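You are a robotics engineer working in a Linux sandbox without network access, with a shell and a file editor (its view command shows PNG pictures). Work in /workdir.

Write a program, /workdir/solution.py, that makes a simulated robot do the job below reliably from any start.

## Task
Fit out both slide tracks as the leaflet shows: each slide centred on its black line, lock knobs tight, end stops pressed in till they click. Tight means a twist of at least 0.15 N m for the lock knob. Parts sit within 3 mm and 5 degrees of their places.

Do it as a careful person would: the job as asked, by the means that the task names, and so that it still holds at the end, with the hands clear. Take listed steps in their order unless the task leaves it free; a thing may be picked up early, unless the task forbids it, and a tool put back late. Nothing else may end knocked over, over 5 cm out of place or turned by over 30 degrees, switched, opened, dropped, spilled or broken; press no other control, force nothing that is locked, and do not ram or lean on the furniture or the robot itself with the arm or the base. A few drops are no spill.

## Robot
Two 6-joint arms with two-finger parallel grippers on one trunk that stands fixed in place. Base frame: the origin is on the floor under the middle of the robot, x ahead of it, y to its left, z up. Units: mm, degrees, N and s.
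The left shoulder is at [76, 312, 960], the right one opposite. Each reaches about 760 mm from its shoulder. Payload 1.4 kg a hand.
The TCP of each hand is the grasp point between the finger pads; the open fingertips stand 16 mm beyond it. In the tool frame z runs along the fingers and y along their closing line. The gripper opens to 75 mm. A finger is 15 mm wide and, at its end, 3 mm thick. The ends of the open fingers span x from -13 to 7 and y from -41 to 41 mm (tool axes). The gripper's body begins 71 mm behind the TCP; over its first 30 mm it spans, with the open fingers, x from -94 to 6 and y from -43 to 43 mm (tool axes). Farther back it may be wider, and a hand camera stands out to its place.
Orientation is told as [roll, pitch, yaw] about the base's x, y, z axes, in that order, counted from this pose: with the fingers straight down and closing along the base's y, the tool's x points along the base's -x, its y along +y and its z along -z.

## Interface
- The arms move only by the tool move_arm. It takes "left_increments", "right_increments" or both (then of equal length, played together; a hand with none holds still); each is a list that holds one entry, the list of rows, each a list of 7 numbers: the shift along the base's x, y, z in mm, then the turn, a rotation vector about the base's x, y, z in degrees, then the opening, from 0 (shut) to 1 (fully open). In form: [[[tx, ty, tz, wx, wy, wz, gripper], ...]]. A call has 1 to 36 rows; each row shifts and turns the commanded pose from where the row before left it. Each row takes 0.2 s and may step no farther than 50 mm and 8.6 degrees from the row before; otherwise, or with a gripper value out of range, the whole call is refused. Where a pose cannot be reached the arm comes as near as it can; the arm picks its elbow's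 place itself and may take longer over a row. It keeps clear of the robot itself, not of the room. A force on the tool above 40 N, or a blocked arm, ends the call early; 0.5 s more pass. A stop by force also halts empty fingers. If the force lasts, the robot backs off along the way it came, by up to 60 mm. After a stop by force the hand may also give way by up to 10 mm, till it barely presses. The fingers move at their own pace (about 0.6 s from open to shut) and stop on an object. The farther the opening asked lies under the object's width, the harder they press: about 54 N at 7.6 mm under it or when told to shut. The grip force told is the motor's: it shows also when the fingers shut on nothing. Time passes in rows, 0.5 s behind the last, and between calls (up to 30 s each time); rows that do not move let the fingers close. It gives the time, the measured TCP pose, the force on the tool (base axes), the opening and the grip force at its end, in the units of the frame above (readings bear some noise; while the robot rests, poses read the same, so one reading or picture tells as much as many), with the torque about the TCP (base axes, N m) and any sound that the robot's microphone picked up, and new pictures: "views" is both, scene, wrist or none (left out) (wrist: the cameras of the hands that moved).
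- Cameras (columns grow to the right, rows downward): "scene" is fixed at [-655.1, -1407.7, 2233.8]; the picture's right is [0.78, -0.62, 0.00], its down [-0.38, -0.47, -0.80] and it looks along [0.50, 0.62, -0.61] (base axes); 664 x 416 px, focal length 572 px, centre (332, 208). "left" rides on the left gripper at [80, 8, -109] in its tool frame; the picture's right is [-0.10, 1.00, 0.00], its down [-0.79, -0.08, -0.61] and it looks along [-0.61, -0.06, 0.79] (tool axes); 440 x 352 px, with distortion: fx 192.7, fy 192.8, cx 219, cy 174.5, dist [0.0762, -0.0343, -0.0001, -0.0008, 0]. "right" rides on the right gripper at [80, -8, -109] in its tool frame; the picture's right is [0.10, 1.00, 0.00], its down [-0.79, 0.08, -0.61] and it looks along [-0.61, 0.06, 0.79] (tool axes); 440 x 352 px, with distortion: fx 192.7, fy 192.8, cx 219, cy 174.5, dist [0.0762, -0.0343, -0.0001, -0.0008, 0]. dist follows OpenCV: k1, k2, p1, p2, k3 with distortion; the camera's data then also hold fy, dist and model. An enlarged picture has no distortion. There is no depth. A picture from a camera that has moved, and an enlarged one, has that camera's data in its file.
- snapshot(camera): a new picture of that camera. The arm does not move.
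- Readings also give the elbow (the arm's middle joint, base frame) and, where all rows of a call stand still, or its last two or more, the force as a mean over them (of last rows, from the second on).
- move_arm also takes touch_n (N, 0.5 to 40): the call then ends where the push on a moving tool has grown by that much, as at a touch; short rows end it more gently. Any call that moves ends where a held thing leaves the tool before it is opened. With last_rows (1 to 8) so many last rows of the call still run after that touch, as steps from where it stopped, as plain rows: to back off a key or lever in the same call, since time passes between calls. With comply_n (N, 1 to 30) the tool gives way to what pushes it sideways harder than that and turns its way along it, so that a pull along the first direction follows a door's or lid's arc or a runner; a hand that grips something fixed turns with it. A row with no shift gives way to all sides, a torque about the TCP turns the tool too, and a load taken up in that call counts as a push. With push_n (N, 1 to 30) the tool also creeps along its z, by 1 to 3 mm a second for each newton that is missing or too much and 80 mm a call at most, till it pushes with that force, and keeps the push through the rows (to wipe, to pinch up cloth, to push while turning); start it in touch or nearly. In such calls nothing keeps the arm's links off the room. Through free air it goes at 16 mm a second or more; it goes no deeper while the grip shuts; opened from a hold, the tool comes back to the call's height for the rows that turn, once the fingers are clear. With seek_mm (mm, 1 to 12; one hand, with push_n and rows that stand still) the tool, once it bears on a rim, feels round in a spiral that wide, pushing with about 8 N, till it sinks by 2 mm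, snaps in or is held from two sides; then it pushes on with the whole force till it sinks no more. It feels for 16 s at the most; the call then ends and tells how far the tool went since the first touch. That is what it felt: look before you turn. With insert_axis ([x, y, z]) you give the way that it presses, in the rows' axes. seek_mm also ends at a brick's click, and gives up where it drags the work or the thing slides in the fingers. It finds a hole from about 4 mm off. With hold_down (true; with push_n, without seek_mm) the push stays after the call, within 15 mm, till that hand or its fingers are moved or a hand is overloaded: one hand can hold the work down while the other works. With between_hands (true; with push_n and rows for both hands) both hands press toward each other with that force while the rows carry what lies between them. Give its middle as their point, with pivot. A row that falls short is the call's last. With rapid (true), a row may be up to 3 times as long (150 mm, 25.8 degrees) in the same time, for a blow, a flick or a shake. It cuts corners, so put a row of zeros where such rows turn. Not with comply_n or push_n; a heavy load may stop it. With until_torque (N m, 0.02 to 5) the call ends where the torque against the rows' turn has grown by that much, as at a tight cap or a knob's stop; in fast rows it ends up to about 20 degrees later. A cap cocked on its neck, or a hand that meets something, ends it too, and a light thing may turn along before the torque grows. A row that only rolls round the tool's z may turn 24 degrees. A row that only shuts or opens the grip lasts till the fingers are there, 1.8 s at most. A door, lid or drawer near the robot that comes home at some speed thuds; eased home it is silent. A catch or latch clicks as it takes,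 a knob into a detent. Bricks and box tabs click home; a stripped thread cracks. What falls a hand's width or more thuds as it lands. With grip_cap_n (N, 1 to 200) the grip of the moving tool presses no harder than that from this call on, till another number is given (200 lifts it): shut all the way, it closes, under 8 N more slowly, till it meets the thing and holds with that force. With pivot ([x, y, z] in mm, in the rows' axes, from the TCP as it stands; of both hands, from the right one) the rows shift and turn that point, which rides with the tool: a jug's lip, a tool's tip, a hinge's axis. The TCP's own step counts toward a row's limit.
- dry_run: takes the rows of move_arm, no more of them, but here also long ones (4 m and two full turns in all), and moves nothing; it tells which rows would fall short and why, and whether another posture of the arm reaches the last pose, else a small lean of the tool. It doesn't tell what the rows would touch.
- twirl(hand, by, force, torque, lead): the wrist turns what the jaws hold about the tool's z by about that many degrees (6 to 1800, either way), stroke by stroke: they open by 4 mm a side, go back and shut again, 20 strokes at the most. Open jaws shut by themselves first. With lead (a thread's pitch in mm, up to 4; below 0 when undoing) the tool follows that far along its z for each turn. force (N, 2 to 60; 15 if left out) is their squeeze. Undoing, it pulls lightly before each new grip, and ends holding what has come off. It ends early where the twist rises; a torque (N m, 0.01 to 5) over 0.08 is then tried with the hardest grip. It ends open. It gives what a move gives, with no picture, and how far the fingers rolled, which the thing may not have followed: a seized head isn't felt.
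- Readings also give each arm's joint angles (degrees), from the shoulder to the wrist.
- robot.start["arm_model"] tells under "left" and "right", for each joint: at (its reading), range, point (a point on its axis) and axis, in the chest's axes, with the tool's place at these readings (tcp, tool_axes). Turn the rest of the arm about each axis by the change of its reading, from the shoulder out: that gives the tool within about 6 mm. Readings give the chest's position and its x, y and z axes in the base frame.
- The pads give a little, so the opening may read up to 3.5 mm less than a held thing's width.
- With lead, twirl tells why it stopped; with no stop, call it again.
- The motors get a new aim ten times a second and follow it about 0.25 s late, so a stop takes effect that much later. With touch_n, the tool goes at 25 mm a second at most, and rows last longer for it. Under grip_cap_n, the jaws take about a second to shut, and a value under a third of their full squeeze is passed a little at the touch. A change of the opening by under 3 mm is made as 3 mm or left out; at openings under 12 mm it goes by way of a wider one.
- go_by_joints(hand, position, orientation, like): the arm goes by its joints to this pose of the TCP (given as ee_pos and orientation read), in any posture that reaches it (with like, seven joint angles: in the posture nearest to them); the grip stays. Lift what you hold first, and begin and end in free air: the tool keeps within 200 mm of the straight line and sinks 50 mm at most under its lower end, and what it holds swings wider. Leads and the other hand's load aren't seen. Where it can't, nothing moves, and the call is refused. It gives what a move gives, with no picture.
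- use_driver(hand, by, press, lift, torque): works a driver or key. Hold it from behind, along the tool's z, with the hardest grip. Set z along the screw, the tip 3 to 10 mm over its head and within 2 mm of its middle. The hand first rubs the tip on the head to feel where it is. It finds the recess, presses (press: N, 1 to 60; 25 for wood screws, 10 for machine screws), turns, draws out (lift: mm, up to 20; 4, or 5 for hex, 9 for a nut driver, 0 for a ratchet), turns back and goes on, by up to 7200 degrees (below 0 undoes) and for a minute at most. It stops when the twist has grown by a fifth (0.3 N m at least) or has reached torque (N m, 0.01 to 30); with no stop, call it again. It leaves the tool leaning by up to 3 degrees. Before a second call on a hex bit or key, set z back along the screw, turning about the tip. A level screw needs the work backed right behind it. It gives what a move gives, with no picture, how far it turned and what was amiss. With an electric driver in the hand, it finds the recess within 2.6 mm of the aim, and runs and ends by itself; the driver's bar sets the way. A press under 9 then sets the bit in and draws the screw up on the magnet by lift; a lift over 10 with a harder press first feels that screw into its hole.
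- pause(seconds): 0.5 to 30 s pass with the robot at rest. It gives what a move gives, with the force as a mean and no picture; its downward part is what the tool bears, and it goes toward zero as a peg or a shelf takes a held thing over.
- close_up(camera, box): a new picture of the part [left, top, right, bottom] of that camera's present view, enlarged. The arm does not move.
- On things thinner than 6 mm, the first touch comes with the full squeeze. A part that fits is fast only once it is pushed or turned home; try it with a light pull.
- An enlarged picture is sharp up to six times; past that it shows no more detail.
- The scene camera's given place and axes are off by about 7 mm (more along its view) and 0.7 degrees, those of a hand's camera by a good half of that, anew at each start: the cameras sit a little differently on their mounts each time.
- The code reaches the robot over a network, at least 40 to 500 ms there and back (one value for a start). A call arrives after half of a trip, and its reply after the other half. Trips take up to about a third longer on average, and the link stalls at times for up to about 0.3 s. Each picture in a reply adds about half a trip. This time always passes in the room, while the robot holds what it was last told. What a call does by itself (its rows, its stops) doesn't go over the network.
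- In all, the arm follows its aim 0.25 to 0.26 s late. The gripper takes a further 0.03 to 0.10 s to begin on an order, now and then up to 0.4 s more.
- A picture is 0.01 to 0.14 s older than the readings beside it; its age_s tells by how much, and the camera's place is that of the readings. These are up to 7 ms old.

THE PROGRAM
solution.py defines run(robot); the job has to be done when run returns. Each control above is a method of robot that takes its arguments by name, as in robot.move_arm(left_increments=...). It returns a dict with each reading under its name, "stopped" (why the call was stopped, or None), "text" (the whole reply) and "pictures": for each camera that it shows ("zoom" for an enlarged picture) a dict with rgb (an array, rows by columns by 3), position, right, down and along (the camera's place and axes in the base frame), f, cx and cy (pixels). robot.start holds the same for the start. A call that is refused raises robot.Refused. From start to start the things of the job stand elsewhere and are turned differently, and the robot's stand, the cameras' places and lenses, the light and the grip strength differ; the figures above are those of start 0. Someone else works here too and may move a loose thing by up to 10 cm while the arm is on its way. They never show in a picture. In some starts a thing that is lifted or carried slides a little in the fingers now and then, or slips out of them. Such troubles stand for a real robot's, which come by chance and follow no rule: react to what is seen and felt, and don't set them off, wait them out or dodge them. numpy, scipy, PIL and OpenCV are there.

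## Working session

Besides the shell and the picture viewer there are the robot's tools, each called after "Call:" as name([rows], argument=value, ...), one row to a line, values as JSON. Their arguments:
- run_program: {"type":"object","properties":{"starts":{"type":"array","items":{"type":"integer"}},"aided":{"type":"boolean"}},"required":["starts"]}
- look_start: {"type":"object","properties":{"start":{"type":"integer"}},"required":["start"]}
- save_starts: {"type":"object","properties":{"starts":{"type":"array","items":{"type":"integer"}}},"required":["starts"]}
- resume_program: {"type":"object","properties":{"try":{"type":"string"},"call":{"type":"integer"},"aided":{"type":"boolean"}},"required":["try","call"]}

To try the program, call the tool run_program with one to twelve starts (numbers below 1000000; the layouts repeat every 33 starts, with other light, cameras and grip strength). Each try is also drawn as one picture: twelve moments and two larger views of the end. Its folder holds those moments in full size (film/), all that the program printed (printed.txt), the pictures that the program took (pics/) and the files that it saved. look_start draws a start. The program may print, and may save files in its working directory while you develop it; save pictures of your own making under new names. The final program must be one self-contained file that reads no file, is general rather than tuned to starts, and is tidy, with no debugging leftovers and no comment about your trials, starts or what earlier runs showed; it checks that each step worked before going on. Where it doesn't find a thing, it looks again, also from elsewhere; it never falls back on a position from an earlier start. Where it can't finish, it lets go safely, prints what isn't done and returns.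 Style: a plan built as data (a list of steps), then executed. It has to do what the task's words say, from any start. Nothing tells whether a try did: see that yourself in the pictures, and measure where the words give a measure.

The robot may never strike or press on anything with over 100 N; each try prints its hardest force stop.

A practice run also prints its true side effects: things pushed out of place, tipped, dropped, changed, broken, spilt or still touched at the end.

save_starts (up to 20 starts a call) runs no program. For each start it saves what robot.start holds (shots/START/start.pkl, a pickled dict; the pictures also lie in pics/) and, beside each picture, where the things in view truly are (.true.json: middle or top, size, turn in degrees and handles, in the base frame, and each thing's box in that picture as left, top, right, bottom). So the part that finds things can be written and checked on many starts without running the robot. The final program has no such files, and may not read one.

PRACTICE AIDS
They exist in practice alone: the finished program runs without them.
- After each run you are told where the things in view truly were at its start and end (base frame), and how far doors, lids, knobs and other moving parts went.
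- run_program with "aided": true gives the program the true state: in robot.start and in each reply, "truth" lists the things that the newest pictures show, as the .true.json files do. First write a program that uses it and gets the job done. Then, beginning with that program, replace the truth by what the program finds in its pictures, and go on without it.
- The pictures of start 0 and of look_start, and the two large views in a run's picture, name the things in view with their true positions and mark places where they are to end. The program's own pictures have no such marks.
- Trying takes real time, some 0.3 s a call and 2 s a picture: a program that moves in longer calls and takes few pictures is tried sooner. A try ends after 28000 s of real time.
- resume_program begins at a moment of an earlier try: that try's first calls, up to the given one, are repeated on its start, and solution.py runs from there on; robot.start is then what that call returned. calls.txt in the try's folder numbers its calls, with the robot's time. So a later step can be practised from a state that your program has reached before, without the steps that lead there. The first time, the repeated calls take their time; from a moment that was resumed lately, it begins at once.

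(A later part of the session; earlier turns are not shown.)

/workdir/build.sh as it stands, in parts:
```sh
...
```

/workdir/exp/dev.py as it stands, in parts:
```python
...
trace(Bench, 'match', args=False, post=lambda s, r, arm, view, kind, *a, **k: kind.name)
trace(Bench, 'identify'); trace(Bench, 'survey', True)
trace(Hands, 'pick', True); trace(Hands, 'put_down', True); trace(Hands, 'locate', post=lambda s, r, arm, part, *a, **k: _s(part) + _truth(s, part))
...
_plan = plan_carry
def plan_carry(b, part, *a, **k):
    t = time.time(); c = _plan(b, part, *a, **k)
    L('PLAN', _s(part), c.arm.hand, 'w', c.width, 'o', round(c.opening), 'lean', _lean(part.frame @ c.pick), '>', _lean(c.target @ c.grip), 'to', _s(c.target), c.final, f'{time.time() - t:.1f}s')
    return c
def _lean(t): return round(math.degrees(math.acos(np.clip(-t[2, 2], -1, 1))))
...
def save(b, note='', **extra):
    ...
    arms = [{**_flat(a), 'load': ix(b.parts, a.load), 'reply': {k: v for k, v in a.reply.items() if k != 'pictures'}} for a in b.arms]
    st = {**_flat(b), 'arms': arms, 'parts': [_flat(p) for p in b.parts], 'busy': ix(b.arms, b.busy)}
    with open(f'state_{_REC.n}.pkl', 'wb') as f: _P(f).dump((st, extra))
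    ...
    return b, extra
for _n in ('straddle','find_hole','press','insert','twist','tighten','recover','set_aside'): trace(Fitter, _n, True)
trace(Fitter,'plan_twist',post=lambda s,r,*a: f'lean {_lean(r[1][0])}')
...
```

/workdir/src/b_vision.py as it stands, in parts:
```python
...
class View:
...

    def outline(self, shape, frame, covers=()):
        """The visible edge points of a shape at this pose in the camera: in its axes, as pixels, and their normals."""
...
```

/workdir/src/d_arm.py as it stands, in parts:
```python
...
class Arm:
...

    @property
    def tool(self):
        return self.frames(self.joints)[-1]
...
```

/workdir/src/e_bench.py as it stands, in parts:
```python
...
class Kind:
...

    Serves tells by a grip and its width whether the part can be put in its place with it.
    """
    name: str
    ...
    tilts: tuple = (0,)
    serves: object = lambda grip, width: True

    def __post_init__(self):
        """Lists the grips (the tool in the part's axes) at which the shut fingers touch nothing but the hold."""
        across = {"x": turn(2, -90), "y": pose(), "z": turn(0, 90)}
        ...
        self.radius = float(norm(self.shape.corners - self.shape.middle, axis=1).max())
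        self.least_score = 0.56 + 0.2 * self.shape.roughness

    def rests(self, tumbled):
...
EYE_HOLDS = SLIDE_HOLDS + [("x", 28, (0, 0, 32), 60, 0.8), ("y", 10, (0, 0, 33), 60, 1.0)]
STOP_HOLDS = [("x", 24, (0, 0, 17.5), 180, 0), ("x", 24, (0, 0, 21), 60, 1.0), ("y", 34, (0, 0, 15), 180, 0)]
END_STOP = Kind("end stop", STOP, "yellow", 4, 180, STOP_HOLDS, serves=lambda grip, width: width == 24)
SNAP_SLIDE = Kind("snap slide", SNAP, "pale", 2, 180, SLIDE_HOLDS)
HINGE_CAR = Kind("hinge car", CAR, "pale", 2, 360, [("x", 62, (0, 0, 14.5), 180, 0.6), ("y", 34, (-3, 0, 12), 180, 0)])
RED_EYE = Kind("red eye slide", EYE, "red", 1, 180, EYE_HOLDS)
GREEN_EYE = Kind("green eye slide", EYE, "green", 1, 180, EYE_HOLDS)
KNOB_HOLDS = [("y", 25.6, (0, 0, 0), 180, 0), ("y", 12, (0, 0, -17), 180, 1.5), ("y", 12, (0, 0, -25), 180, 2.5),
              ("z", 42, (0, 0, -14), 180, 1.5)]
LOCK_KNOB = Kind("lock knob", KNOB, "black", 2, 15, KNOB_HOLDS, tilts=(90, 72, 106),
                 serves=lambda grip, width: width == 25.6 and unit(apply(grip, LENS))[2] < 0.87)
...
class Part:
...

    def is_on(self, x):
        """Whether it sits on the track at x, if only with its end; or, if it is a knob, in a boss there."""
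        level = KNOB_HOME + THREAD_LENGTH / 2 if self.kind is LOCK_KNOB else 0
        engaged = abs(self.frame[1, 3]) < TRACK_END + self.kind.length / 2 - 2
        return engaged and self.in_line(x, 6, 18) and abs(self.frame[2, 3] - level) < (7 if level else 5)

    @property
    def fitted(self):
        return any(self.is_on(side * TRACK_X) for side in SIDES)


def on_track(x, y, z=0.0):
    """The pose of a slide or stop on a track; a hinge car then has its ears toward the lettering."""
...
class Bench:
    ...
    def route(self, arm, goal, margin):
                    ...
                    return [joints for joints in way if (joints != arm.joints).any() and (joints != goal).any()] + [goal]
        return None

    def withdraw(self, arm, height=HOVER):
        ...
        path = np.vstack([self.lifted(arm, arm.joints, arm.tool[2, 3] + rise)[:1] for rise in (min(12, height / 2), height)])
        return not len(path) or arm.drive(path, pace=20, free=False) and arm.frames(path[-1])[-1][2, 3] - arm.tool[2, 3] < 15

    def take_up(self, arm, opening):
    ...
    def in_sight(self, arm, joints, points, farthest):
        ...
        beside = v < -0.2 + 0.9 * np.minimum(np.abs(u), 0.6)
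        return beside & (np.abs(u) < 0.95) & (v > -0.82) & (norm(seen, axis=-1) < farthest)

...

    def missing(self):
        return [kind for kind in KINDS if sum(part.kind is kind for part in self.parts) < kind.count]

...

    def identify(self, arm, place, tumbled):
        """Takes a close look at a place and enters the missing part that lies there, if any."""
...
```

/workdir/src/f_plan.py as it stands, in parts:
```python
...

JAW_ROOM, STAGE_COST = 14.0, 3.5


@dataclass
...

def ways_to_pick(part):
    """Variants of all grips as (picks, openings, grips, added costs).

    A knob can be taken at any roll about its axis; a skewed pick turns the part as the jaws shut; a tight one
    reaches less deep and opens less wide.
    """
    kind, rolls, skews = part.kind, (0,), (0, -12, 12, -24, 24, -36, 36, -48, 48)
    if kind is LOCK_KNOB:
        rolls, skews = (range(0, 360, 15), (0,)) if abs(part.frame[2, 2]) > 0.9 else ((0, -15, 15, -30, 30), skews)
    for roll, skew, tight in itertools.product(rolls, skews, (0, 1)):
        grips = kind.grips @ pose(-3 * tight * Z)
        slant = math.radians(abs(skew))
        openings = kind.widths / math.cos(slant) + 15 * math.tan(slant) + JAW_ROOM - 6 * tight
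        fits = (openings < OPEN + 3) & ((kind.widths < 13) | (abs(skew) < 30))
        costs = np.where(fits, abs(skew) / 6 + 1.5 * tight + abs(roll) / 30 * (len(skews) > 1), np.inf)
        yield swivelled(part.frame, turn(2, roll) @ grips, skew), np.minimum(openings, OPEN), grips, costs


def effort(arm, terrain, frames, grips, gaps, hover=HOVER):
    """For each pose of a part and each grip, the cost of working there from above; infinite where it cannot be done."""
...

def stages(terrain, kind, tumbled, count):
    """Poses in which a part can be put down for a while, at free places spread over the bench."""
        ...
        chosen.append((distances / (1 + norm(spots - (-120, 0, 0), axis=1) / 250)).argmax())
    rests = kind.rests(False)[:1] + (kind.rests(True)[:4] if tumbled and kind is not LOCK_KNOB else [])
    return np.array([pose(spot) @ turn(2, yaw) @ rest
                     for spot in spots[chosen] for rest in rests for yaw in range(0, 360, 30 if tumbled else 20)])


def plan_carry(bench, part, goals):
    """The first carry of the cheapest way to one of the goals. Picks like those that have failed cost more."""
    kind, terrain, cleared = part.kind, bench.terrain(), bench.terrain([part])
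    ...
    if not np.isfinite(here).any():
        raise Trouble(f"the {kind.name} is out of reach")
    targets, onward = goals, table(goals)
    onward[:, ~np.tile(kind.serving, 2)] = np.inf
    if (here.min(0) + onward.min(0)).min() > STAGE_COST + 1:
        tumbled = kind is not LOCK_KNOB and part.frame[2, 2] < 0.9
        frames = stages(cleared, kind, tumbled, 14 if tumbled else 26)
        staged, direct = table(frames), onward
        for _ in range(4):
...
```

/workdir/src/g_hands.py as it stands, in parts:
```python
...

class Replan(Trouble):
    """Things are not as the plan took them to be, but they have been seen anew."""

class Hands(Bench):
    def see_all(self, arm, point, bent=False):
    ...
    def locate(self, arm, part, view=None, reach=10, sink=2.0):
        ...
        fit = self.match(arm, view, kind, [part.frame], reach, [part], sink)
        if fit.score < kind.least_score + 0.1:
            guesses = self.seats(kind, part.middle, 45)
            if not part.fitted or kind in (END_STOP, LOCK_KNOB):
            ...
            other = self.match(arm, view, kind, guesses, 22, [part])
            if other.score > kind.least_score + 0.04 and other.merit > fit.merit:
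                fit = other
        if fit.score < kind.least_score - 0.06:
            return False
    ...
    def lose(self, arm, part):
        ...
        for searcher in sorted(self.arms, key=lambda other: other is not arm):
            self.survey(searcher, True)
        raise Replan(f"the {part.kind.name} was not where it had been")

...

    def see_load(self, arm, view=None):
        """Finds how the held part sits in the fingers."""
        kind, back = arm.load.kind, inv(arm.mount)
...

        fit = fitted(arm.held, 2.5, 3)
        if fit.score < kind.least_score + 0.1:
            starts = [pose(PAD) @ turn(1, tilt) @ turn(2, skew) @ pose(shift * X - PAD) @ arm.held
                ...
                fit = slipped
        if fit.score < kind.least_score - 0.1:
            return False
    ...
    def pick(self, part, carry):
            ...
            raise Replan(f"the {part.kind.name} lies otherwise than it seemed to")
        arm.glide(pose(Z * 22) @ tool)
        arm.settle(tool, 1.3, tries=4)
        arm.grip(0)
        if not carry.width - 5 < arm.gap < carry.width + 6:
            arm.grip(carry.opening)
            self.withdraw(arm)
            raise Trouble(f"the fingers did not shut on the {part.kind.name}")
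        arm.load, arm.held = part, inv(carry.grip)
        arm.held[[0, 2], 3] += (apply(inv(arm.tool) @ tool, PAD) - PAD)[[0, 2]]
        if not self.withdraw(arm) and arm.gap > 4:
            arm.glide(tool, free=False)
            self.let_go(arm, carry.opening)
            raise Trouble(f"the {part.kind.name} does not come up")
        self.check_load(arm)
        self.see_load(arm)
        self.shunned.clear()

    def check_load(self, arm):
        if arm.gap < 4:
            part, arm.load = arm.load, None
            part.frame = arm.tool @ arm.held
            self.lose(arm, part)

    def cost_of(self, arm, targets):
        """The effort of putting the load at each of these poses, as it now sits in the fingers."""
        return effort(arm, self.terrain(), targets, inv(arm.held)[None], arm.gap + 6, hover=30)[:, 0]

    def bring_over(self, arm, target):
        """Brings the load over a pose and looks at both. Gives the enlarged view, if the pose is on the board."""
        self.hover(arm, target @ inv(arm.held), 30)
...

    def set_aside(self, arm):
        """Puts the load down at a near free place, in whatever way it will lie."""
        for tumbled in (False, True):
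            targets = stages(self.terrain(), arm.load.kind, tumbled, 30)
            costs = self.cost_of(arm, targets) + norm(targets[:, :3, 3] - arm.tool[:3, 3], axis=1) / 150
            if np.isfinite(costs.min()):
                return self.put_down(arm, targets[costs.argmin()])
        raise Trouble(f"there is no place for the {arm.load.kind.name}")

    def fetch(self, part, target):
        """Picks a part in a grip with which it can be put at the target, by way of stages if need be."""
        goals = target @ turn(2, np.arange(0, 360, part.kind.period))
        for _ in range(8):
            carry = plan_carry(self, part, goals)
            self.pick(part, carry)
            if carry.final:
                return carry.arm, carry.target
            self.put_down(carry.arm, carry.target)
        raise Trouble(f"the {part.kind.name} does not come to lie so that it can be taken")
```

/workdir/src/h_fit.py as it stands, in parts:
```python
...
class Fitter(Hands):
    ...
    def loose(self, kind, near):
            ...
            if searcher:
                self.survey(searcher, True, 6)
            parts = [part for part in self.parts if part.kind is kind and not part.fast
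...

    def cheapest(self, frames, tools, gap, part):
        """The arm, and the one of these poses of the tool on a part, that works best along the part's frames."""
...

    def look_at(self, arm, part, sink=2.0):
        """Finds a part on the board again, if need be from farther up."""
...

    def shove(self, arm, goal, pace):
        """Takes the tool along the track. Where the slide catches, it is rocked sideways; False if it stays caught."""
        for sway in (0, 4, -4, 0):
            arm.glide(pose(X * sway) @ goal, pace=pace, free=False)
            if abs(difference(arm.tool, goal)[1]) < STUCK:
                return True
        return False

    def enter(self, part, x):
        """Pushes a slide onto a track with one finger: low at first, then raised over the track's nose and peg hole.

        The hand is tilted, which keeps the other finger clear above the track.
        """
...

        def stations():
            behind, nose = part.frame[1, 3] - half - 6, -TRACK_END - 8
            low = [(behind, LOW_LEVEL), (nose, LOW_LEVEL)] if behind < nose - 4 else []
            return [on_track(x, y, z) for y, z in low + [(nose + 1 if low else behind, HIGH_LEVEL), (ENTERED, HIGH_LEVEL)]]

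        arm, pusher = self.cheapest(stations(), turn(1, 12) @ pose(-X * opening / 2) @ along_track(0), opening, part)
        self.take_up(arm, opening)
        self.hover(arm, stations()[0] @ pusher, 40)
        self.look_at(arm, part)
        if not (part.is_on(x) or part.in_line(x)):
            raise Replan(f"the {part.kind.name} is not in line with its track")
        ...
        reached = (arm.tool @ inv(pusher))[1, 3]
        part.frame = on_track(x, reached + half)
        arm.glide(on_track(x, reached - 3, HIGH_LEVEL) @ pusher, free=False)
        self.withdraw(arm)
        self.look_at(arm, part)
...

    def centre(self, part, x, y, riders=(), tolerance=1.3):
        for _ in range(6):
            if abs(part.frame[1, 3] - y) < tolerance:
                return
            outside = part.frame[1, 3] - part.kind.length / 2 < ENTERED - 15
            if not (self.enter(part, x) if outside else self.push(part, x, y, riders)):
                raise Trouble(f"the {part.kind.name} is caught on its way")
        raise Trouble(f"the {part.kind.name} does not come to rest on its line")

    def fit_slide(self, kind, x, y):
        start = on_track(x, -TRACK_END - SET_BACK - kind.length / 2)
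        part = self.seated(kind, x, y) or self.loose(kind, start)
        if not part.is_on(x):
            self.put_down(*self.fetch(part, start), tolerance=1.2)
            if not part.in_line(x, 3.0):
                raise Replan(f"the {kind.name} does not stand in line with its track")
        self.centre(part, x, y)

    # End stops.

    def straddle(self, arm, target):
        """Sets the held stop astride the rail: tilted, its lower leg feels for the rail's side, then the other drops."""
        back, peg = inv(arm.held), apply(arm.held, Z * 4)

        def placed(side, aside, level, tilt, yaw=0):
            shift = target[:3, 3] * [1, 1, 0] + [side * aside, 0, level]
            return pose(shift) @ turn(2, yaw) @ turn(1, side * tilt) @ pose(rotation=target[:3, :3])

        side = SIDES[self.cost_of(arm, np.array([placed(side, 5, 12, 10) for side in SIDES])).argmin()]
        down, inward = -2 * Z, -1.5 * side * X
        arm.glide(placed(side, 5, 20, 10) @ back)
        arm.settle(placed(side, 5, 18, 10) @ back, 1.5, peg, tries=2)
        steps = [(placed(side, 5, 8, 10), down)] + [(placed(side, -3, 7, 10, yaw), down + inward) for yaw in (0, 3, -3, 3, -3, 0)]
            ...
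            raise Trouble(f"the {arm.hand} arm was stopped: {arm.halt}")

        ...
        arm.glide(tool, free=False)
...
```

View /workdir/tmp/p.png

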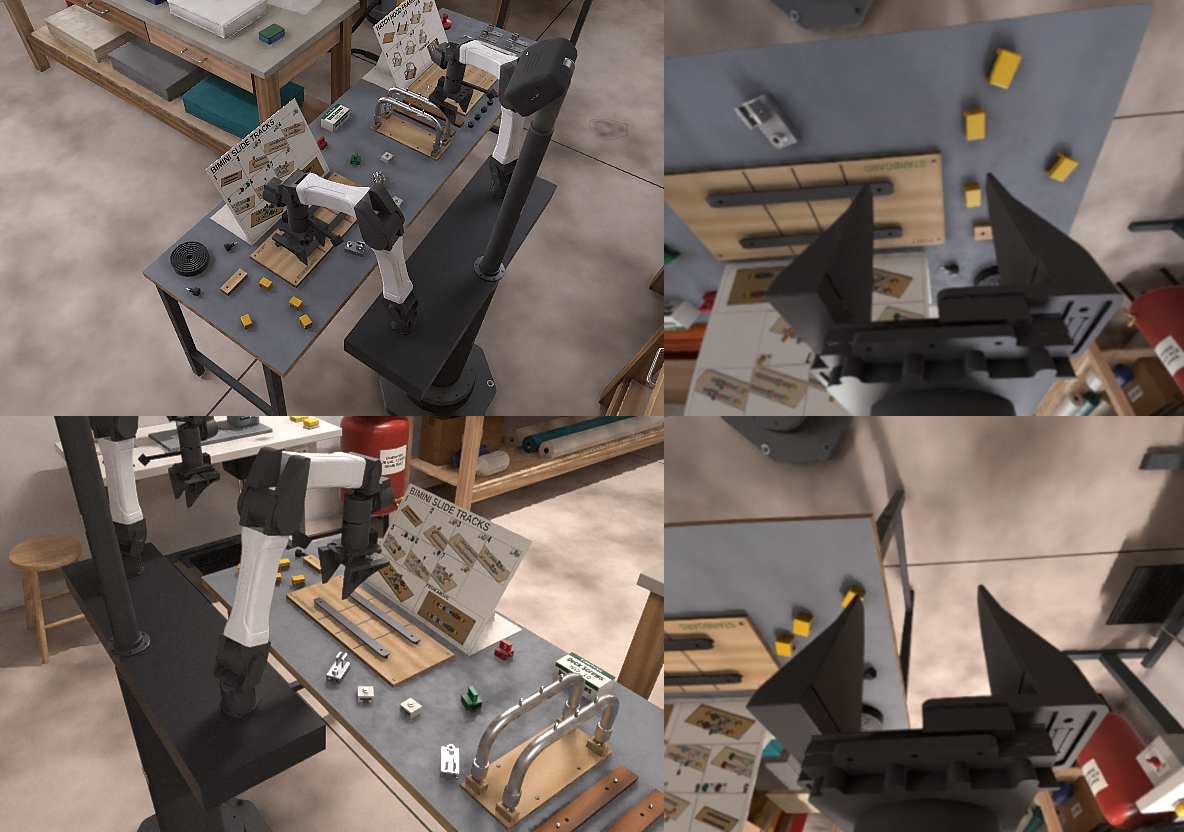

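```bash
cd /workdir && sed -i 's/for k in i\[np.argsort(-room)\[:6\]\]:/for k in [j for j in i[np.argsort(-room)] if W[j]>20][:6]:/' tmp/t4.py && python tmp/t4.py; python - <<'P'
import pickle,json,glob
for s in range(20):
    for f in glob.glob(f'/workdir/shots/{s}/pics/*.true.json'):
        t=[x for x in json.load(open(f))['things'] if 'leaflet' in x['name']]
        if t: print(s,t[0]['centre'],t[0]['yaw'],end='; '); break
P
```

```text
7 [171. 232.   0.] [-0.39 -0.92  0.  ] leaflet [226.   0. -12.] 0.0
 reach 775 743 leans [21, 27, 30, 31, 33, 37, 38, 40]
  w 42.0 o 61 cost 6.5 lean 68 q [15. 71. 65. -5. 55. 36.] [3, -70, 14, -4, 25, -30, -54, 49, 2, 136]
  w 42.0 o 61 cost 6.0 lean 68 q [15. 71. 65. -5. 55. 36.] [3, -70, 14, -4, 25, -30, -54, 49, 2, 136]
  w 42.0 o 61 cost 6.0 lean 68 q [15. 71. 65. -5. 55. 36.] [3, -70, 14, -4, 25, -30, -54, 49, 2, 136]
  w 42.0 o 61 cost 6.5 lean 68 q [15. 71. 65. -5. 55. 36.] [3, -70, 14, -4, 25, -30, -54, 49, 2, 136]
  w 42.0 o 61 cost 5.5 lean 68 q [15. 71. 65. -5. 55. 36.] [3, -70, 14, -4, 25, -30, -54, 49, 2, 136]
  w 42.0 o 61 cost 5.5 lean 60 q [14. 71. 58. 10. 49. 42.] [3, -71, 18, -15, 39, -10, -33, 62, 28, 155]
8 [221. 246.   0.] [ 0.68 -0.73  0.  ] leaflet [225. -36. -12.] -1.0
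 reach 465 461 leans [33, 37, 41, 47, 52, 54, 58, 60]
  w 25.6 o 43 cost 5.5 lean 52 q [-12.  83.  32.  13.   9.   7.] [3, 3, 13, 21, 37, 9, -13, 64, 40, 146]
  w 25.6 o 49 cost 4.0 lean 52 q [-12.  85.  29.  14.   9.   7.] [1, 1, 11, 19, 22, 8, -15, 62, 38, 143]
  w 25.6 o 37 cost 4.0 lean 61 q [-7. 86. 31. 11. 37. 42.] [-9, -26, 11, 11, 16, 7, -18, 49, 12, 126]
  w 25.6 o 34 cost 2.0 lean 54 q [-10.  82.  35.  12.  20.  34.] [-15, -26, 14, 15, 29, 25, 2, 60, 36, 144]
  w 25.6 o 34 cost 2.0 lean 61 q [-9. 78. 48. -4. 26. 32.] [-14, -26, 14, 11, 20, 7, -18, 49, 16, 132]
  w 25.6 o 40 cost 0.5 lean 61 q [-9. 79. 47. -4. 25. 32.] [-3, -28, 11, 9, 19, 5, -20, 48, 14, 130]
3 [724.0, -85.0, 873.0] -89.0; 5 [672.0, -147.0, 873.0] -92.0; 8 [735.0, -136.0, 873.0] -91.0; 12 [684.0, -11.0, 873.0] -94.0; 13 [682.0, 28.0, 873.0] -87.0; 15 [699.0, 22.0, 873.0] -90.0; 18 [729.0, -80.0, 873.0] -92.0; 19 [631.0, -243.0, 873.0] -95.0; 
```

```bash
cd /workdir && cat > tmp/t5.py <<'P'
exec(open('/workdir/tmp/off.py').read())
import collections
R=collections.defaultdict(list)
for s in range(20):
    b=offbench(s)
    for p in b.parts:
        r=min(norm((p.middle-a.base[:3,3])[:2]) for a in b.arms)
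        R[p.kind.name.split()[-2]].append((round(r),s,*p.middle[:2].round().astype(int).tolist()))
for k,v in R.items():
    v.sort(); a=np.array(v); print(k,'x',a[:,2].min(),a[:,2].max(),'y',a[:,3].min(),a[:,3].max(),'near',v[:2],'far',v[-5:])
P
python tmp/t5.py; grep -h "PLAN" runs/028*/dev.txt runs/027*/dev.txt | sed -E 's/.*PLAN <([a-z ]+) .*> (\w+) w (\S+) o (\S+) .*/\1 \3 \4/' | sort | uniq -c
```

```text
snap x -214 205 y -460 129 near [(221, 17, -182, -262), (240, 14, -164, -359)] far [(533, 16, 71, -311), (542, 15, 138, -369), (584, 6, 124, -408), (605, 13, 205, -362), (625, 10, 155, -244)]
hinge x -214 173 y -462 20 near [(157, 19, -197, -135), (218, 15, -192, -365)] far [(547, 14, 144, -340), (551, 9, 89, -286), (554, 18, 86, -341), (574, 14, 173, -424), (610, 4, 108, -446)]
eye x -175 222 y -451 -222 near [(279, 12, -175, -415), (302, 19, -126, -302)] far [(622, 6, 167, -222), (656, 8, 200, -289), (672, 4, 213, -311), (677, 7, 222, -320), (680, 0, 178, -353)]
lock x -90 253 y 200 438 near [(361, 11, -90, 281), (411, 13, 6, 317)] far [(634, 1, 133, 310), (641, 0, 135, 384), (642, 7, 150, 429), (661, 19, 253, 229), (688, 8, 221, 246)]
end x -198 148 y 146 428 near [(202, 12, -198, 349), (209, 17, -191, 312)] far [(499, 1, -2, 385), (527, 10, 25, 428), (580, 10, 125, 277), (600, 9, 148, 254), (604, 16, 143, 285)]
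      1     L('STEP',step.text,f'[real {time.time() - _T0:.0f}]'); save(fitter,'before step',step=PLAN.index(step)); return _co(robot,fitter,step)
     32 end stop 24 38
      3 end stop 24 42
      1 end stop 24 47
      2 end stop 34 48
     10 green eye slide 34 48
     12 hinge car 34 48
      8 hinge car 34 58
      8 hinge car 62 75
      1 lock knob 12.0 26
     16 lock knob 25.6 40
      3 lock knob 25.6 43
      3 lock knob 42.0 56
      1 lock knob 42.0 60
      1 red eye slide 28 42
      1 red eye slide 28 51
      2 red eye slide 32 46
      4 red eye slide 34 48
      5 snap slide 32 46
      1 snap slide 32 50
     17 snap slide 34 48
      1 snap slide 34 52
```

```bash
cd /workdir && cat > tmp/t6.py <<'P'
exec(open('/workdir/tmp/off.py').read())
import collections
b=offbench(8); b.leaflet=(LEAFLET,pose([226,-36,BENCH]))
for kind,side in ((LOCK_KNOB,1),(RED_EYE,0),(SNAP_SLIDE,0),(HINGE_CAR,0),(END_STOP,1)):
    arm=b.arms[side]
    for r in ((640,670,695) if kind in (LOCK_KNOB,RED_EYE) else (630,680)):
        o=[]
        for yaw in range(0,kind.period if kind is not LOCK_KNOB else 360,15):
            xy=arm.base[:2,3]+r*unit([1,-0.22 if side else -0.2])
            if not side: xy=np.array([xy[0],-330]); xy[0]=arm.base[0,3]+math.sqrt(r*r-(xy[1]-arm.base[1,3])**2)
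            part=Part(kind,pose([*xy,BENCH])@turn(2,yaw)@kind.rests(False)[0]); b.parts=[part]; t=b.terrain()
            picks, openings, grips, costs = (np.array(c) for c in zip(*ways_to_pick(part)))
            h=effort(arm,t,part.frame[None],np.vstack(picks),openings.ravel()).reshape(costs.shape)+costs+kind.costs/2
            i=np.unravel_index(h.argmin(),h.shape)
            o.append('XX' if not np.isfinite(h.min()) else f'{h.min():.0f}/{kind.widths[i[1]]:.0f}')
        print(kind.name[:5],r,' '.join(o),flush=True)
P
timeout 570 python tmp/t6.py
```

```text
lock  640 2/26 3/12 5/12 4/42 3/42 2/42 2/42 3/42 4/26 2/26 1/26 1/26 1/26 2/26 4/26 4/42 3/42 2/42 2/42 3/42 5/12 4/12 3/12 2/26
lock  670 4/12 7/12 XX 12/12 XX 8/42 6/42 XX XX 8/26 3/26 2/26 3/26 5/26 7/26 XX XX 8/42 6/42 11/12 17/12 7/12 5/12 4/12
lock  695 14/12 XX XX XX XX XX XX XX XX XX 14/26 XX XX XX XX XX XX XX XX XX 11/12 14/12 XX XX
red e 640 2/34 2/34 3/34 4/28 2/32 2/32 2/32 2/32 2/28 4/10 2/34 2/34
red e 670 2/34 2/10 5/10 6/32 4/32 2/32 2/32 2/28 4/28 6/28 4/34 2/34
red e 695 3/10 4/10 8/10 9/10 6/28 2/28 3/28 4/28 6/28 9/10 7/34 3/10
snap  630 2/34 2/34 2/34 4/32 2/32 2/32 2/32 2/32 2/32 6/34 2/34 2/34
snap  680 3/34 5/34 7/34 7/32 5/32 3/32 3/32 5/32 7/32 10/34 5/34 2/34
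hinge 630 2/34 2/34 2/34 4/34 XX 2/62 2/62 2/62 5/62 4/34 2/34 2/34 2/34 2/34 2/34 5/34 XX 2/62 2/62 2/62 5/62 5/34 2/34 2/34
hinge 680 2/34 4/34 XX XX XX XX 3/62 XX XX XX XX 3/34 3/34 6/34 XX XX XX XX 3/62 XX XX XX XX 2/34
end s 630 1/34 2/34 4/34 2/24 1/24 1/24 1/24 2/24 3/24 2/34 1/34 1/34
end s 680 XX XX XX XX XX 9/24 7/24 6/24 8/24 XX XX XX
```

```bash
cd /workdir && python - <<'P'
exec(open('/workdir/tmp/ed.py').read())
between('f','def ways_to_pick','def effort','''def ways_to_pick(part):
    """Variants of all grips as (picks, openings, grips, added costs).

    A knob can be taken at any roll about its axis; a skewed pick may turn the part as the jaws shut. Where room is
    short, the fingers reach less deep and open less wide; a part that lies far askew needs them wide open.
    """
    kind, rolls, skews = part.kind, (0,), (0, -12, 12, -24, 24, -36, 36, -48, 48)
    if kind is LOCK_KNOB:
        rolls, skews = (range(0, 360, 15), (0,)) if abs(part.frame[2, 2]) > 0.9 else ((0, -15, 15, -30, 30), skews)
    for roll, skew, (depth, room, cost) in itertools.product(rolls, skews, REACHES):
        grips = kind.grips @ pose(depth * Z)
        slant = math.radians(abs(skew))
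        least = kind.widths / math.cos(slant) + 15 * math.tan(slant)
        cost += abs(skew) / 6 + abs(roll) / 30 * (len(skews) > 1) + 4 * (kind.widths > 13) * (abs(skew) > 30)
        yield (swivelled(part.frame, turn(2, roll) @ grips, skew), np.minimum(least + room, OPEN), grips,
               np.where(least < OPEN - 5, cost, np.inf))


''')
sub('f',"JAW_ROOM, STAGE_COST = 14.0, 3.5\n","JAW_ROOM, STAGE_COST = 14.0, 3.5\nREACHES = [(0, JAW_ROOM, 0.0), (-3, 8, 1.5), (-3, 32, 2.5)]\n")
sub('e','("y", 12, (0, 0, -25), 180, 2.5),\n              ("z"','("y", 12, (0, 0, -23), 180, 2.5),\n              ("y", 6, (0, 0, -31), 180, 5), ("z"')
P
cat tmp/lib2.py | head -12; timeout 570 python tmp/t6.py
```

```text
import pickle,sys,time,glob,os
for _f in sorted(glob.glob('/workdir/src/[a-z]_*.py')): exec(compile(open(_f).read(),_f,'exec'))
sys.path.insert(0,'/workdir/tmp')
from lg import shots,mont
np.set_printoptions(precision=2,suppress=True,linewidth=200)
def campose(p):
    u,_,v=np.linalg.svd(np.array([p['right'],p['down'],p['along']]).T); return pose(p['position'],u@v)
def draw(view,items,sc=1):
    im=cv2.resize(view.rgb,None,fx=sc,fy=sc,interpolation=cv2.INTER_CUBIC)
    for k,(sh,fr) in enumerate(items):
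        for p in view.outline(sh,fr)[1]:
            cv2.circle(im,tuple(int(round(x*16)) for x in (p+.5)*sc-.5),12,[(255,0,255),(0,255,255),(255,0,0),(0,255,0)][k%4],-1,cv2.LINE_AA,4)
lock  640 2/26 3/12 6/26 4/42 3/42 2/42 2/42 3/42 4/26 2/26 1/26 1/26 1/26 2/26 4/26 4/42 3/42 2/42 2/42 3/42 5/12 4/12 3/12 2/26
lock  670 5/12 9/12 11/12 15/12 XX 8/42 6/42 XX XX 8/26 3/26 2/26 3/26 5/26 7/26 17/26 20/26 8/42 6/42 XX 11/12 10/12 5/12 4/12
lock  695 16/12 17/12 XX XX XX XX XX XX XX XX 14/26 23/26 XX XX XX XX XX XX XX XX XX 17/12 XX XX
red e 640 2/34 2/34 3/34 4/28 2/32 2/32 2/32 2/32 2/28 4/10 2/34 2/34
red e 670 2/34 2/10 5/10 6/32 4/32 2/32 2/32 2/28 4/28 6/28 4/34 2/34
red e 695 3/10 4/10 8/10 9/10 6/28 2/28 3/28 4/28 6/28 9/10 7/34 3/10
snap  630 2/34 2/34 2/34 4/32 2/32 2/32 2/32 2/32 2/32 6/34 2/34 2/34
snap  680 3/34 5/34 7/34 7/32 5/32 3/32 3/32 5/32 7/32 10/34 5/34 2/34
hinge 630 2/34 2/34 2/34 4/34 9/34 2/62 2/62 2/62 5/62 4/34 2/34 2/34 2/34 2/34 2/34 5/34 9/34 2/62 2/62 2/62 5/62 5/34 2/34 2/34
hinge 680 2/34 4/34 8/34 16/34 XX XX 3/62 XX XX 18/34 9/34 3/34 3/34 6/34 9/34 19/34 XX XX 3/62 XX XX XX 9/34 2/34
end s 630 1/34 2/34 4/34 2/24 1/24 1/24 1/24 2/24 3/24 2/34 1/34 1/34
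end s 680 XX XX XX XX 14/24 9/24 7/24 6/24 8/24 15/24 XX XX
```

```bash
cd /workdir && python - <<'P'
exec(open('/workdir/tmp/ed.py').read())
# vision: full view
sub('b','''    def outline(self, shape, frame, covers=()):''','''    def shows_all_round(self, points, radius):
        """Which points (camera axes) have all that lies within the radius in the picture, beside the gripper."""
        room = cv2.distanceTransform(np.pad(1 - self.silhouette(self.covers), 1), cv2.DIST_L2, 3)
        u, v = np.clip(self.project(points) + 1, 0, self.size + 1).astype(int).T
        return room[v, u] * np.maximum(points[:, 2], 0) ** 1.5 > radius * self.f * np.sqrt(norm(points, axis=1))

    def outline(self, shape, frame, covers=()):''')
# kinds
sub('e','''    Serves tells by a grip and its width whether the part can be put in its place with it.
''','''    Serves tells by a grip and its width whether the part can be put in its place with it. A fit to a picture with
    the sure score proves that the part is there; one with the least score is enough to keep track of it.
''')
sub('e','''    serves: object = lambda grip, width: True
''','''    serves: object = lambda grip, width: True
    least_score: float = 0.5
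    sure_score: float = 0.62
''')
sub('e','''        self.least_score = 0.56 + 0.2 * self.shape.roughness
''','')
sub('e','''"pale", 2, 180, SLIDE_HOLDS)''','''"pale", 2, 180, SLIDE_HOLDS, least_score=0.58, sure_score=0.69)''')
sub('e','''HINGE_CAR = Kind("hinge car", CAR, "pale", 2, 360, [("x", 62, (0, 0, 14.5), 180, 0.6), ("y", 34, (-3, 0, 12), 180, 0)])
''','''HINGE_CAR = Kind("hinge car", CAR, "pale", 2, 360, CAR_HOLDS, least_score=0.52, sure_score=0.67)
''')
sub('e','''STOP_HOLDS = [''','''CAR_HOLDS = [("x", 62, (0, 0, 14.5), 180, 0.6), ("y", 34, (-3, 0, 12), 180, 0)]
STOP_HOLDS = [''')
sub('e','''KNOB_HOLDS, tilts=(90, 72, 106),''','''KNOB_HOLDS, tilts=(90, 72, 106), least_score=0.64, sure_score=0.71,''')
between('e','    def is_on(self, x):','    @property\n    def fitted','''    def is_on(self, x):
        """Whether it sits on the track at x, if only with its end; or, if it is a knob, in a boss there."""
        level = KNOB_HOME + THREAD_LENGTH / 2 if self.kind is LOCK_KNOB else 0
        engaged = abs(self.frame[1, 3]) < TRACK_END + self.kind.length / 2 - 8
        return engaged and self.in_line(x, 6, 18) and abs(self.frame[2, 3] - level) < (7 if level else 5)

    def faces(self, x):
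        """Whether it stands before the open end of the track at x, ready to be pushed on."""
        front = self.frame[1, 3] + self.kind.length / 2
        return -26 < front + TRACK_END <= 8 and self.in_line(x, 4, 7) and abs(self.frame[2, 3]) < 4

''')
sub('e','''        return not len(path) or arm.drive(path, pace=20, free=False) and arm.frames(path[-1])[-1][2, 3] - arm.tool[2, 3] < 15
''','''        level = arm.tool[2, 3]
        return not len(path) or arm.drive(path, pace=20, free=False) and arm.tool[2, 3] - level > 0.4 * height
''')
sub('e','''(v > -0.82)''','''(v > -0.72)''')
between('e','    def identify(self, arm, place, tumbled):',None,'''    def identify(self, arm, wide, place, tumbled):
        """Takes a close look at a place of a wide picture and enters the missing part that lies there, if any."""
        around = wide.silhouette([(Shape([plain(box(-22, 22, -22, 22, -12, 12))]), inv(arm.camera) @ pose(place))])
        colours = {kind.colour for kind in self.missing() if wide.colour_share(around, kind.colour) > 0.04}
        if not colours:
            return None
        view, fits = arm.close_up(place, 60), {}
        for kind in (kind for kind in KINDS if kind.colour in colours):
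            rests = kind.rests(False) + (kind.rests(True) if tumbled else [])
            guesses = [pose([*place[:2], floor_at(place)]) @ turn(2, yaw) @ rest
                       for rest in rests for yaw in range(0, 180 if kind.period == 180 else 360, 15)]
            guesses += self.seats(kind, place, 60) if tumbled else []
            fit = self.match(arm, view, kind, guesses, 10 + 0.6 * kind.radius)
            if fit.score > kind.sure_score and fit.count > 80:
                fits[kind] = fit
        kind = max(fits, key=lambda kind: fits[kind].merit, default=None)
        if kind in self.missing():
            part = Part(kind, squared_up(kind, fits[kind].frame))
            if all(norm(part.middle - other.middle) > 24 for other in self.parts):
                self.parts.append(part)
                return part
        return None

    def scan(self, arm, tumbled=False, near=None):
        """Enters the missing parts that a wide picture from here shows whole. Tells which cells it has covered."""
        view = arm.picture()
        self.see_board(arm, [view])
        places, tried = self.oddities(arm, view), []
        places = places[view.shows_all_round(apply(inv(arm.camera), places), 36)]
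        places = [place for place in places if tumbled or floor_at(place * 1.1) == BENCH]
        if near is not None:
            places.sort(key=lambda place: norm(place - near))
        for place in places:
            taken = [part.middle for part in self.parts] + tried
            if self.missing() and len(tried) < 10 and all(norm((place - other)[:2]) > 28 for other in taken):
                if not self.identify(arm, view, place, tumbled):
                    tried.append(place)
        return view.shows_all_round(apply(inv(arm.camera), BENCH_CELLS), 50)

    def survey(self, arm, tumbled=False, near=None, looks=5):
        """Looks over the arm's side of the bench till nothing is missing, first of all near a place."""
        wanted = 1.0 * (BENCH_CELLS[:, 1] * arm.side > -60)
        if near is not None:
            wanted += 20 * (norm(BENCH_CELLS - near, axis=1) < 140)
        wanted *= self.terrain().height(BENCH_CELLS) < 20
        for _ in range(looks):
            if not self.missing() or wanted.sum() < 3:
                return
            joints = self.outlooks(arm, 130, 20)
            sights = self.in_sight(arm, joints, BENCH_CELLS, 430)
            best = (sights @ wanted).argmax()
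            self.take_up(arm, 0)
            self.travel(arm, joints[best])
            wanted *= np.where(self.scan(arm, tumbled, near), np.where(sights[best], 0.02, 0.5), 1)
''')
sub('e','''    def missing(self):
        return [kind for kind in KINDS if sum(part.kind is kind for part in self.parts) < kind.count]''','''    def missing(self):
        return [kind for kind in KINDS if sum(part.kind is kind for part in self.parts) < kind.count]''')
# stages
sub('f','def stages(terrain, kind, tumbled, count):','def stages(terrain, kind, rests, count, step=20):')
between('f','    rests = kind.rests(False)[:1] + (kind.rests(True)[:4]','def plan_carry','''    return np.array([pose(spot) @ turn(2, yaw) @ rest for spot in spots[chosen] for rest in rests for yaw in range(0, 360, step)])


''')
sub('f','''        tumbled = kind is not LOCK_KNOB and part.frame[2, 2] < 0.9
        frames = stages(cleared, kind, tumbled, 14 if tumbled else 26)
''','''        rests = kind.rests(False)[:1]
        if kind is not LOCK_KNOB and part.frame[2, 2] < 0.9:
            frames = stages(cleared, kind, rests + kind.rests(True)[:4], 14, step=30)
        else:
            frames = stages(cleared, kind, rests, 26)
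''')
sub('f','''        raise Trouble(f"the {kind.name} is out of reach")
''','''        return None
''')
sub('f','''    """The first carry of the cheapest way to one of the goals. Picks like those that have failed cost more."""''',
'''    """The first carry of the cheapest way to one of the goals, or None if no grip reaches the part.

    Picks like those that have failed cost more.
    """''')
# hands
sub('g','if fit.score < kind.least_score + 0.1:\n            guesses','if fit.score < kind.sure_score + 0.03:\n            guesses')
sub('g','if other.score > kind.least_score + 0.04 and','if other.score > kind.sure_score and')
sub('g','if fit.score < kind.least_score - 0.06:','if fit.score < kind.least_score:')
sub('g','self.survey(searcher, True)\n','self.survey(searcher, True, near)\n')
sub('g','''    def see_load(self, arm, view=None):
        """Finds how the held part sits in the fingers."""''','''    def see_load(self, arm, view=None, otherwise=()):
        """Finds how the held part sits in the fingers: as it did, in one of the other ways given, or slipped."""''')
sub('g','''        fit = fitted(arm.held, 2.5, 3)
        if fit.score < kind.least_score + 0.1:''','''        fit = max([fitted(arm.held, 2.5, 3)] + [fitted(held, 4, 16) for held in otherwise], key=lambda fit: fit.merit)
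        if fit.score < kind.sure_score + 0.04:''')
sub('g','if fit.score < kind.least_score - 0.1:','if fit.score < kind.least_score - 0.04:')
between('g','        arm.glide(pose(Z * 22) @ tool)','    def cost_of','''        arm.glide(pose(Z * 22) @ tool)
        arm.settle(tool, 1.3, tries=4)
        arm.grip(0)
        skew = difference(tool, part.frame @ carry.grip)[5]
        if not max(carry.width - 5, EMPTY) < arm.gap < min(carry.width + 6 + abs(skew) / 2, carry.opening - 2):
            arm.grip(carry.opening)
            self.withdraw(arm)
            raise Trouble(f"the fingers did not shut on the {part.kind.name}")
        arm.load, arm.held = part, inv(carry.grip)
        arm.held[[0, 2], 3] += (apply(inv(arm.tool) @ tool, PAD) - PAD)[[0, 2]]
        if way_off_rail(part).any():
            tool = pose(way_off_rail(part)) @ tool
            arm.glide(pose(Z) @ tool, pace=5, free=False)
        if not self.withdraw(arm) and arm.gap > EMPTY:
            arm.glide(tool, free=False)
            self.let_go(arm, carry.opening)
            raise Trouble(f"the {part.kind.name} does not come up")
        self.check_load(arm)
        unturned = swivelled(before, np.array([carry.pick] * 2), np.array([0, skew / 2])) if abs(skew) > 5 else []
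        self.see_load(arm, otherwise=[inv(grip) for grip in unturned])
        self.shunned.clear()

    def check_load(self, arm):
        if arm.gap < EMPTY:
            part, arm.load = arm.load, None
            part.frame = arm.tool @ arm.held
            self.lose(arm, part)

''')
sub('g','''class Hands(Bench):''','''def way_off_rail(part):
    """The level step that takes a part out from under a rail's head, if it lies that near to one."""
    x, y, _ = part.middle
    away = np.array([x - math.copysign(TRACK_X, x), y - np.clip(y, 9 - TRACK_END, TRACK_END - 9), 0])
    return 9 * unit(away) if 10 < norm(away) < 12 + part.kind.radius else 0 * away


class Hands(Bench):''')
sub('g','''class Replan(Trouble):''','''EMPTY = 2.5
STROKERS = np.array([turn(2, swing) @ turn(1, -lean) @ turn(2, roll) @ TOOL_DOWN @ pose(-16 * Z)
                     for swing in (-20, 0, 20) for lean in range(0, 60, 5) for roll in range(-105, 106, 15)])


class Replan(Trouble):''')
between('g','    def set_aside(self, arm):',None,'''    def set_aside(self, arm):
        """Puts the load down at a near free place: upright if that can be done, else on a side or just as it is held."""
        kind = arm.load.kind
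        as_held = resting(kind.shape, pose(rotation=(arm.tool @ arm.held)[:3, :3]))
        for rests in (kind.rests(False)[:1], kind.rests(True), [as_held]):
            targets = stages(self.terrain(), kind, rests, 30)
            costs = self.cost_of(arm, targets) + norm(targets[:, :3, 3] - arm.tool[:3, 3], axis=1) / 150
            if np.isfinite(costs.min()):
                return self.put_down(arm, targets[costs.argmin()])
        raise Trouble(f"there is no place for the {kind.name}")

    def cheapest(self, frames, tools, gap, part):
        """The arm, and the one of these poses of the tool on a part, that works best along the part's frames."""
        terrain = self.terrain([part])
        costs = np.array([effort(arm, terrain, np.array(frames), tools, gap, 30).max(0) + 0.7 * (arm is not self.busy)
                          for arm in self.arms])
        if not np.isfinite(costs.min()):
            raise Trouble(f"the {part.kind.name} is out of reach")
        arm, index = np.unravel_index(costs.argmin(), costs.shape)
        return self.arms[arm], tools[index]

    def draw_nearer(self, part):
        """Strokes over the top of a part that no grip reaches, which rolls or drags it toward the nearer shoulder."""
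        outward = min((part.middle - arm.base[:3, 3] for arm in self.arms), key=norm)

        def stroke():
            level = apply(part.frame, part.kind.shape.corners)[:, 2].max()
            return [pose([*part.frame[:2, 3], level]) @ turn(2, heading(outward)) @ pose(X * along) for along in (7, -30)]

        arm, stroker = self.cheapest(stroke(), STROKERS, 0, part)
        self.take_up(arm, 0)
        self.hover(arm, stroke()[0] @ stroker, 30)
        if not self.locate(arm, part):
            self.lose(arm, part)
        start, end = (frame @ stroker for frame in stroke())
        arm.settle(pose(Z * 8) @ start, 1.5, 16 * Z, tries=3)
        arm.bear([(pose(-2 * Z) @ start, -1.5 * Z), (pose(-2 * Z) @ end, -1.5 * Z)], 16 * Z, pace=3)
        self.withdraw(arm)
        if not self.locate(arm, part, arm.close_up(part.middle, 70), reach=45):
            self.lose(arm, part)

    def fetch(self, part, target):
        """Picks a part in a grip with which it can be put at the target, by way of stages if need be."""
        goals = target @ turn(2, np.arange(0, 360, part.kind.period))
        for _ in range(8):
            carry = plan_carry(self, part, goals)
            if carry is None:
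                self.draw_nearer(part)
                continue
            self.pick(part, carry)
            if carry.final:
                return carry.arm, carry.target
            self.put_down(carry.arm, carry.target)
        raise Trouble(f"the {part.kind.name} does not come to lie so that it can be taken")
''')
# fit
between('h','    def cheapest(self','    def look_at(self','')
sub('h','self.survey(searcher, True, 6)','self.survey(searcher, True, looks=6)')
between('h','    def shove(self','    def enter','''    def shove(self, arm, goal, pace):
        """Takes the tool along the track. A slide that catches is eased and rocked sideways; False if it stays caught."""
        for sway in (0, 4, 7, 10):
            if sway:
                short = difference(arm.tool, goal)[1]
                arm.bear([(pose([share * sway, -short, 0]) @ goal, 0.5 * np.sign(short) * Y) for share in (0, 1, -1)], PAD, pace=4)
            arm.glide(goal, pace=pace, free=False)
            if abs(difference(arm.tool, goal)[1]) < STUCK:
                return True
        return False

''')
between('h','        def stations():','        arm, pusher =','''        def stations():
            behind, meeting, nose = part.frame[1, 3] - half - 6, -TRACK_END - 2 * half, -TRACK_END - 8
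            way = [(x, meeting, LOW_LEVEL), (x, nose, LOW_LEVEL), (x, nose + 1, HIGH_LEVEL), (x, ENTERED, HIGH_LEVEL)]
            way = [station for station in way if station[1] > behind + 8]
            return [on_track(*station) for station in [(part.frame[0, 3], behind, way[0][2])] + way]

''')
sub('h','if not (part.is_on(x) or part.in_line(x)):','if not (part.is_on(x) or part.faces(x)):')
sub('h','''        part.frame = on_track(x, reached + half)
        arm.glide(on_track(x, reached - 3, HIGH_LEVEL) @ pusher, free=False)
''','''        part.frame = on_track(x, reached + half - 5 * (not going))
        arm.glide(on_track(x, reached - (3 if going else 9), HIGH_LEVEL) @ pusher, free=False)
''')
between('h','    def centre(self','    # End stops.','''    def centre(self, part, x, y, riders=(), tolerance=1.3):
        """Brings a slide to its line. After a push that was too weak to move it, the next one aims beyond the line."""
        aim = y
        for tries in range(8):
            at = part.frame[1, 3]
            if abs(at - y) < tolerance + 0.15 * max(tries - 3, 0):
                return
            outside = at - part.kind.length / 2 < ENTERED - 15
            if not (self.enter(part, x) if outside else self.push(part, x, aim, riders)):
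                raise Trouble(f"the {part.kind.name} is caught on its way")
            aim = aim + np.clip(y - at, -2, 2) if abs(part.frame[1, 3] - at) < 0.8 else y
        raise Trouble(f"the {part.kind.name} does not come to rest on its line")

    def fit_slide(self, kind, x, y):
        start = on_track(x, -TRACK_END - SET_BACK - kind.length / 2)
        part = self.seated(kind, x, y) or self.loose(kind, start)
        if not (part.is_on(x) or part.faces(x)):
            self.put_down(*self.fetch(part, start), tolerance=1.2)
            if not part.faces(x):
                raise Replan(f"the {kind.name} does not stand in line with its track")
        self.centre(part, x, y)

''')
between('h','    def straddle(self','    def find_hole','''    def straddle(self, arm, target):
        """Sets the held stop astride the rail: tilted, its lower leg feels for the rail's side, then the other drops."""
        def placed(side, aside, level, tilt, yaw=0):
            shift = target[:3, 3] * [1, 1, 0] + [side * aside, 0, level]
            return pose(shift) @ turn(2, yaw) @ turn(1, side * tilt) @ pose(rotation=target[:3, :3])

        side = SIDES[self.cost_of(arm, np.array([placed(side, 5, 12, 10) for side in SIDES])).argmin()]
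        down, inward = -1.5 * Z, -2.5 * side * X
        steps = [(placed(side, 5, 8, 10), down)] + [(placed(side, -3, 7, 10, yaw), down + inward) for yaw in (0, 3, -3, 3, -3, 0)]
        steps += [(placed(side, -2, 6, 0), down + inward / 2), (placed(side, 0, 6, 0), down)]
        for _ in range(3):
            back, peg = inv(arm.held), apply(arm.held, Z * 4)
            arm.glide(placed(side, 5, 20, 10) @ back)
            arm.settle(placed(side, 5, 18, 10) @ back, 1.5, peg, tries=3)
            arm.bear([(frame @ back, force) for frame, force in steps], peg, pace=6)
            with self.look_in_touch(arm, target[:3, 3] + 12 * Z) as view:
                self.check_load(arm)
                self.see_load(arm, view)
                seen = arm.tool @ arm.held
            if seen[2, 3] < ON_PEG + 2.4 and abs(seen[0, 3] - target[0, 3]) < 5 and seen[2, 2] > 0.99:
                return
            self.withdraw(arm, 16)
        raise Trouble("the end stop does not go astride the rail")

''')
sub('h','''        if arm.load and arm.gap > 4:''','''        if arm.load and arm.gap > EMPTY:''')
sub('/workdir/exp/dev.py',"'busy': ix(b.arms, b.busy)}","'busy': ix(b.arms, b.busy), 'shunned': []}")
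sub('/workdir/exp/dev.py',"c = _plan(b, part, *a, **k)\n","c = _plan(b, part, *a, **k)\n    if c is None: L('PLAN none', _s(part)); return c\n")
sub('/workdir/exp/dev.py',"'recover','set_aside')","'recover','set_aside','draw_nearer')")
sub('/workdir/exp/dev.py',"trace(Bench, 'identify');","trace(Bench, 'identify', post=lambda s, r, *a: _truth(s, r) if r else '');")
P
sed -n '/def check_load/,/def cost_of/p' src/g_hands.py | head -3; timeout 300 python tmp/t1.py 8 0 | cut -c1-400
```

```text
    def check_load(self, arm):
        if arm.gap < EMPTY:
            part, arm.load = arm.load, None
8 28 stop:l30>30 stop:l8>8 snap:r0>0 snap:r0>0 car:r8>8 car:r0>0 red:r60>60(w28o51) green:r0>0 knob:l47>45(w12o44),l30>60(w26o40) knob:l30>30(w12o26),l37>53(w26o40) stop:l0>0,r15>15 stop:l0>0,r0>0
0 32 stop:l30>30 stop:l8>8 snap:r30>30 snap:r0>0 car:r30>30 car:r15>15 red:r60>60(w28o51) green:r38>38 knob:l38>38(w42o56),l37>53(w26o40) knob:l45>45(w42o56),l37>53(w26o40) stop:l0>0,r30>30 stop:l0>0,r8>8
```

```bash
cd /workdir && python - <<'P'
exec(open('/workdir/tmp/ed.py').read())
sub('h',"way = [station for station in way if station[1] > behind + 8]","way = [station for station in way[:-1] if station[1] > behind + 8] + way[-1:]")
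P
./build.sh dev && python - <<'P'
import os; os.chdir('/workdir/tmp')
exec(open('/workdir/tmp/dv.py').read())
fk=Fake('028_start9',30); _REC.attach(fk); b=Fitter(_REC)
try: b.prepare()
except (End,AssertionError) as e: sys.stdout.write(repr(e)+'\n')
os.system("grep identify dev.txt | cut -c1-200 | tail")
P
```

```text
2179 solution.py
  27   identify right View [   8. -328.    4.] False -> <green eye slide [  10.4 -328.   -12.5][ 0.   0.  53.4]>  last 0.53/150 TRUTH d[-0.6 -0.  -0.5] yaw 54.0 tilt 0
  28   identify right View [ -64. -376.    4.] False -> <snap slide [ -51.6 -386.7  -10.9][  0.    0.  146.2]>  last 0.34/132 TRUTH d[-1.6  0.3  1.6] yaw -34.0 tilt 0
  29   identify right View [ -84. -292.    4.] False -> <red eye slide [ -76.  -301.4  -12.3][ -0.   -0.  130.8]>  last 0.31/140 TRUTH d[ 0.  -0.4 -0.3] yaw 131.0 tilt 0
  30   identify right View [-100. -220.    4.] False -> None 
  30   identify RAISED End()
End()
```

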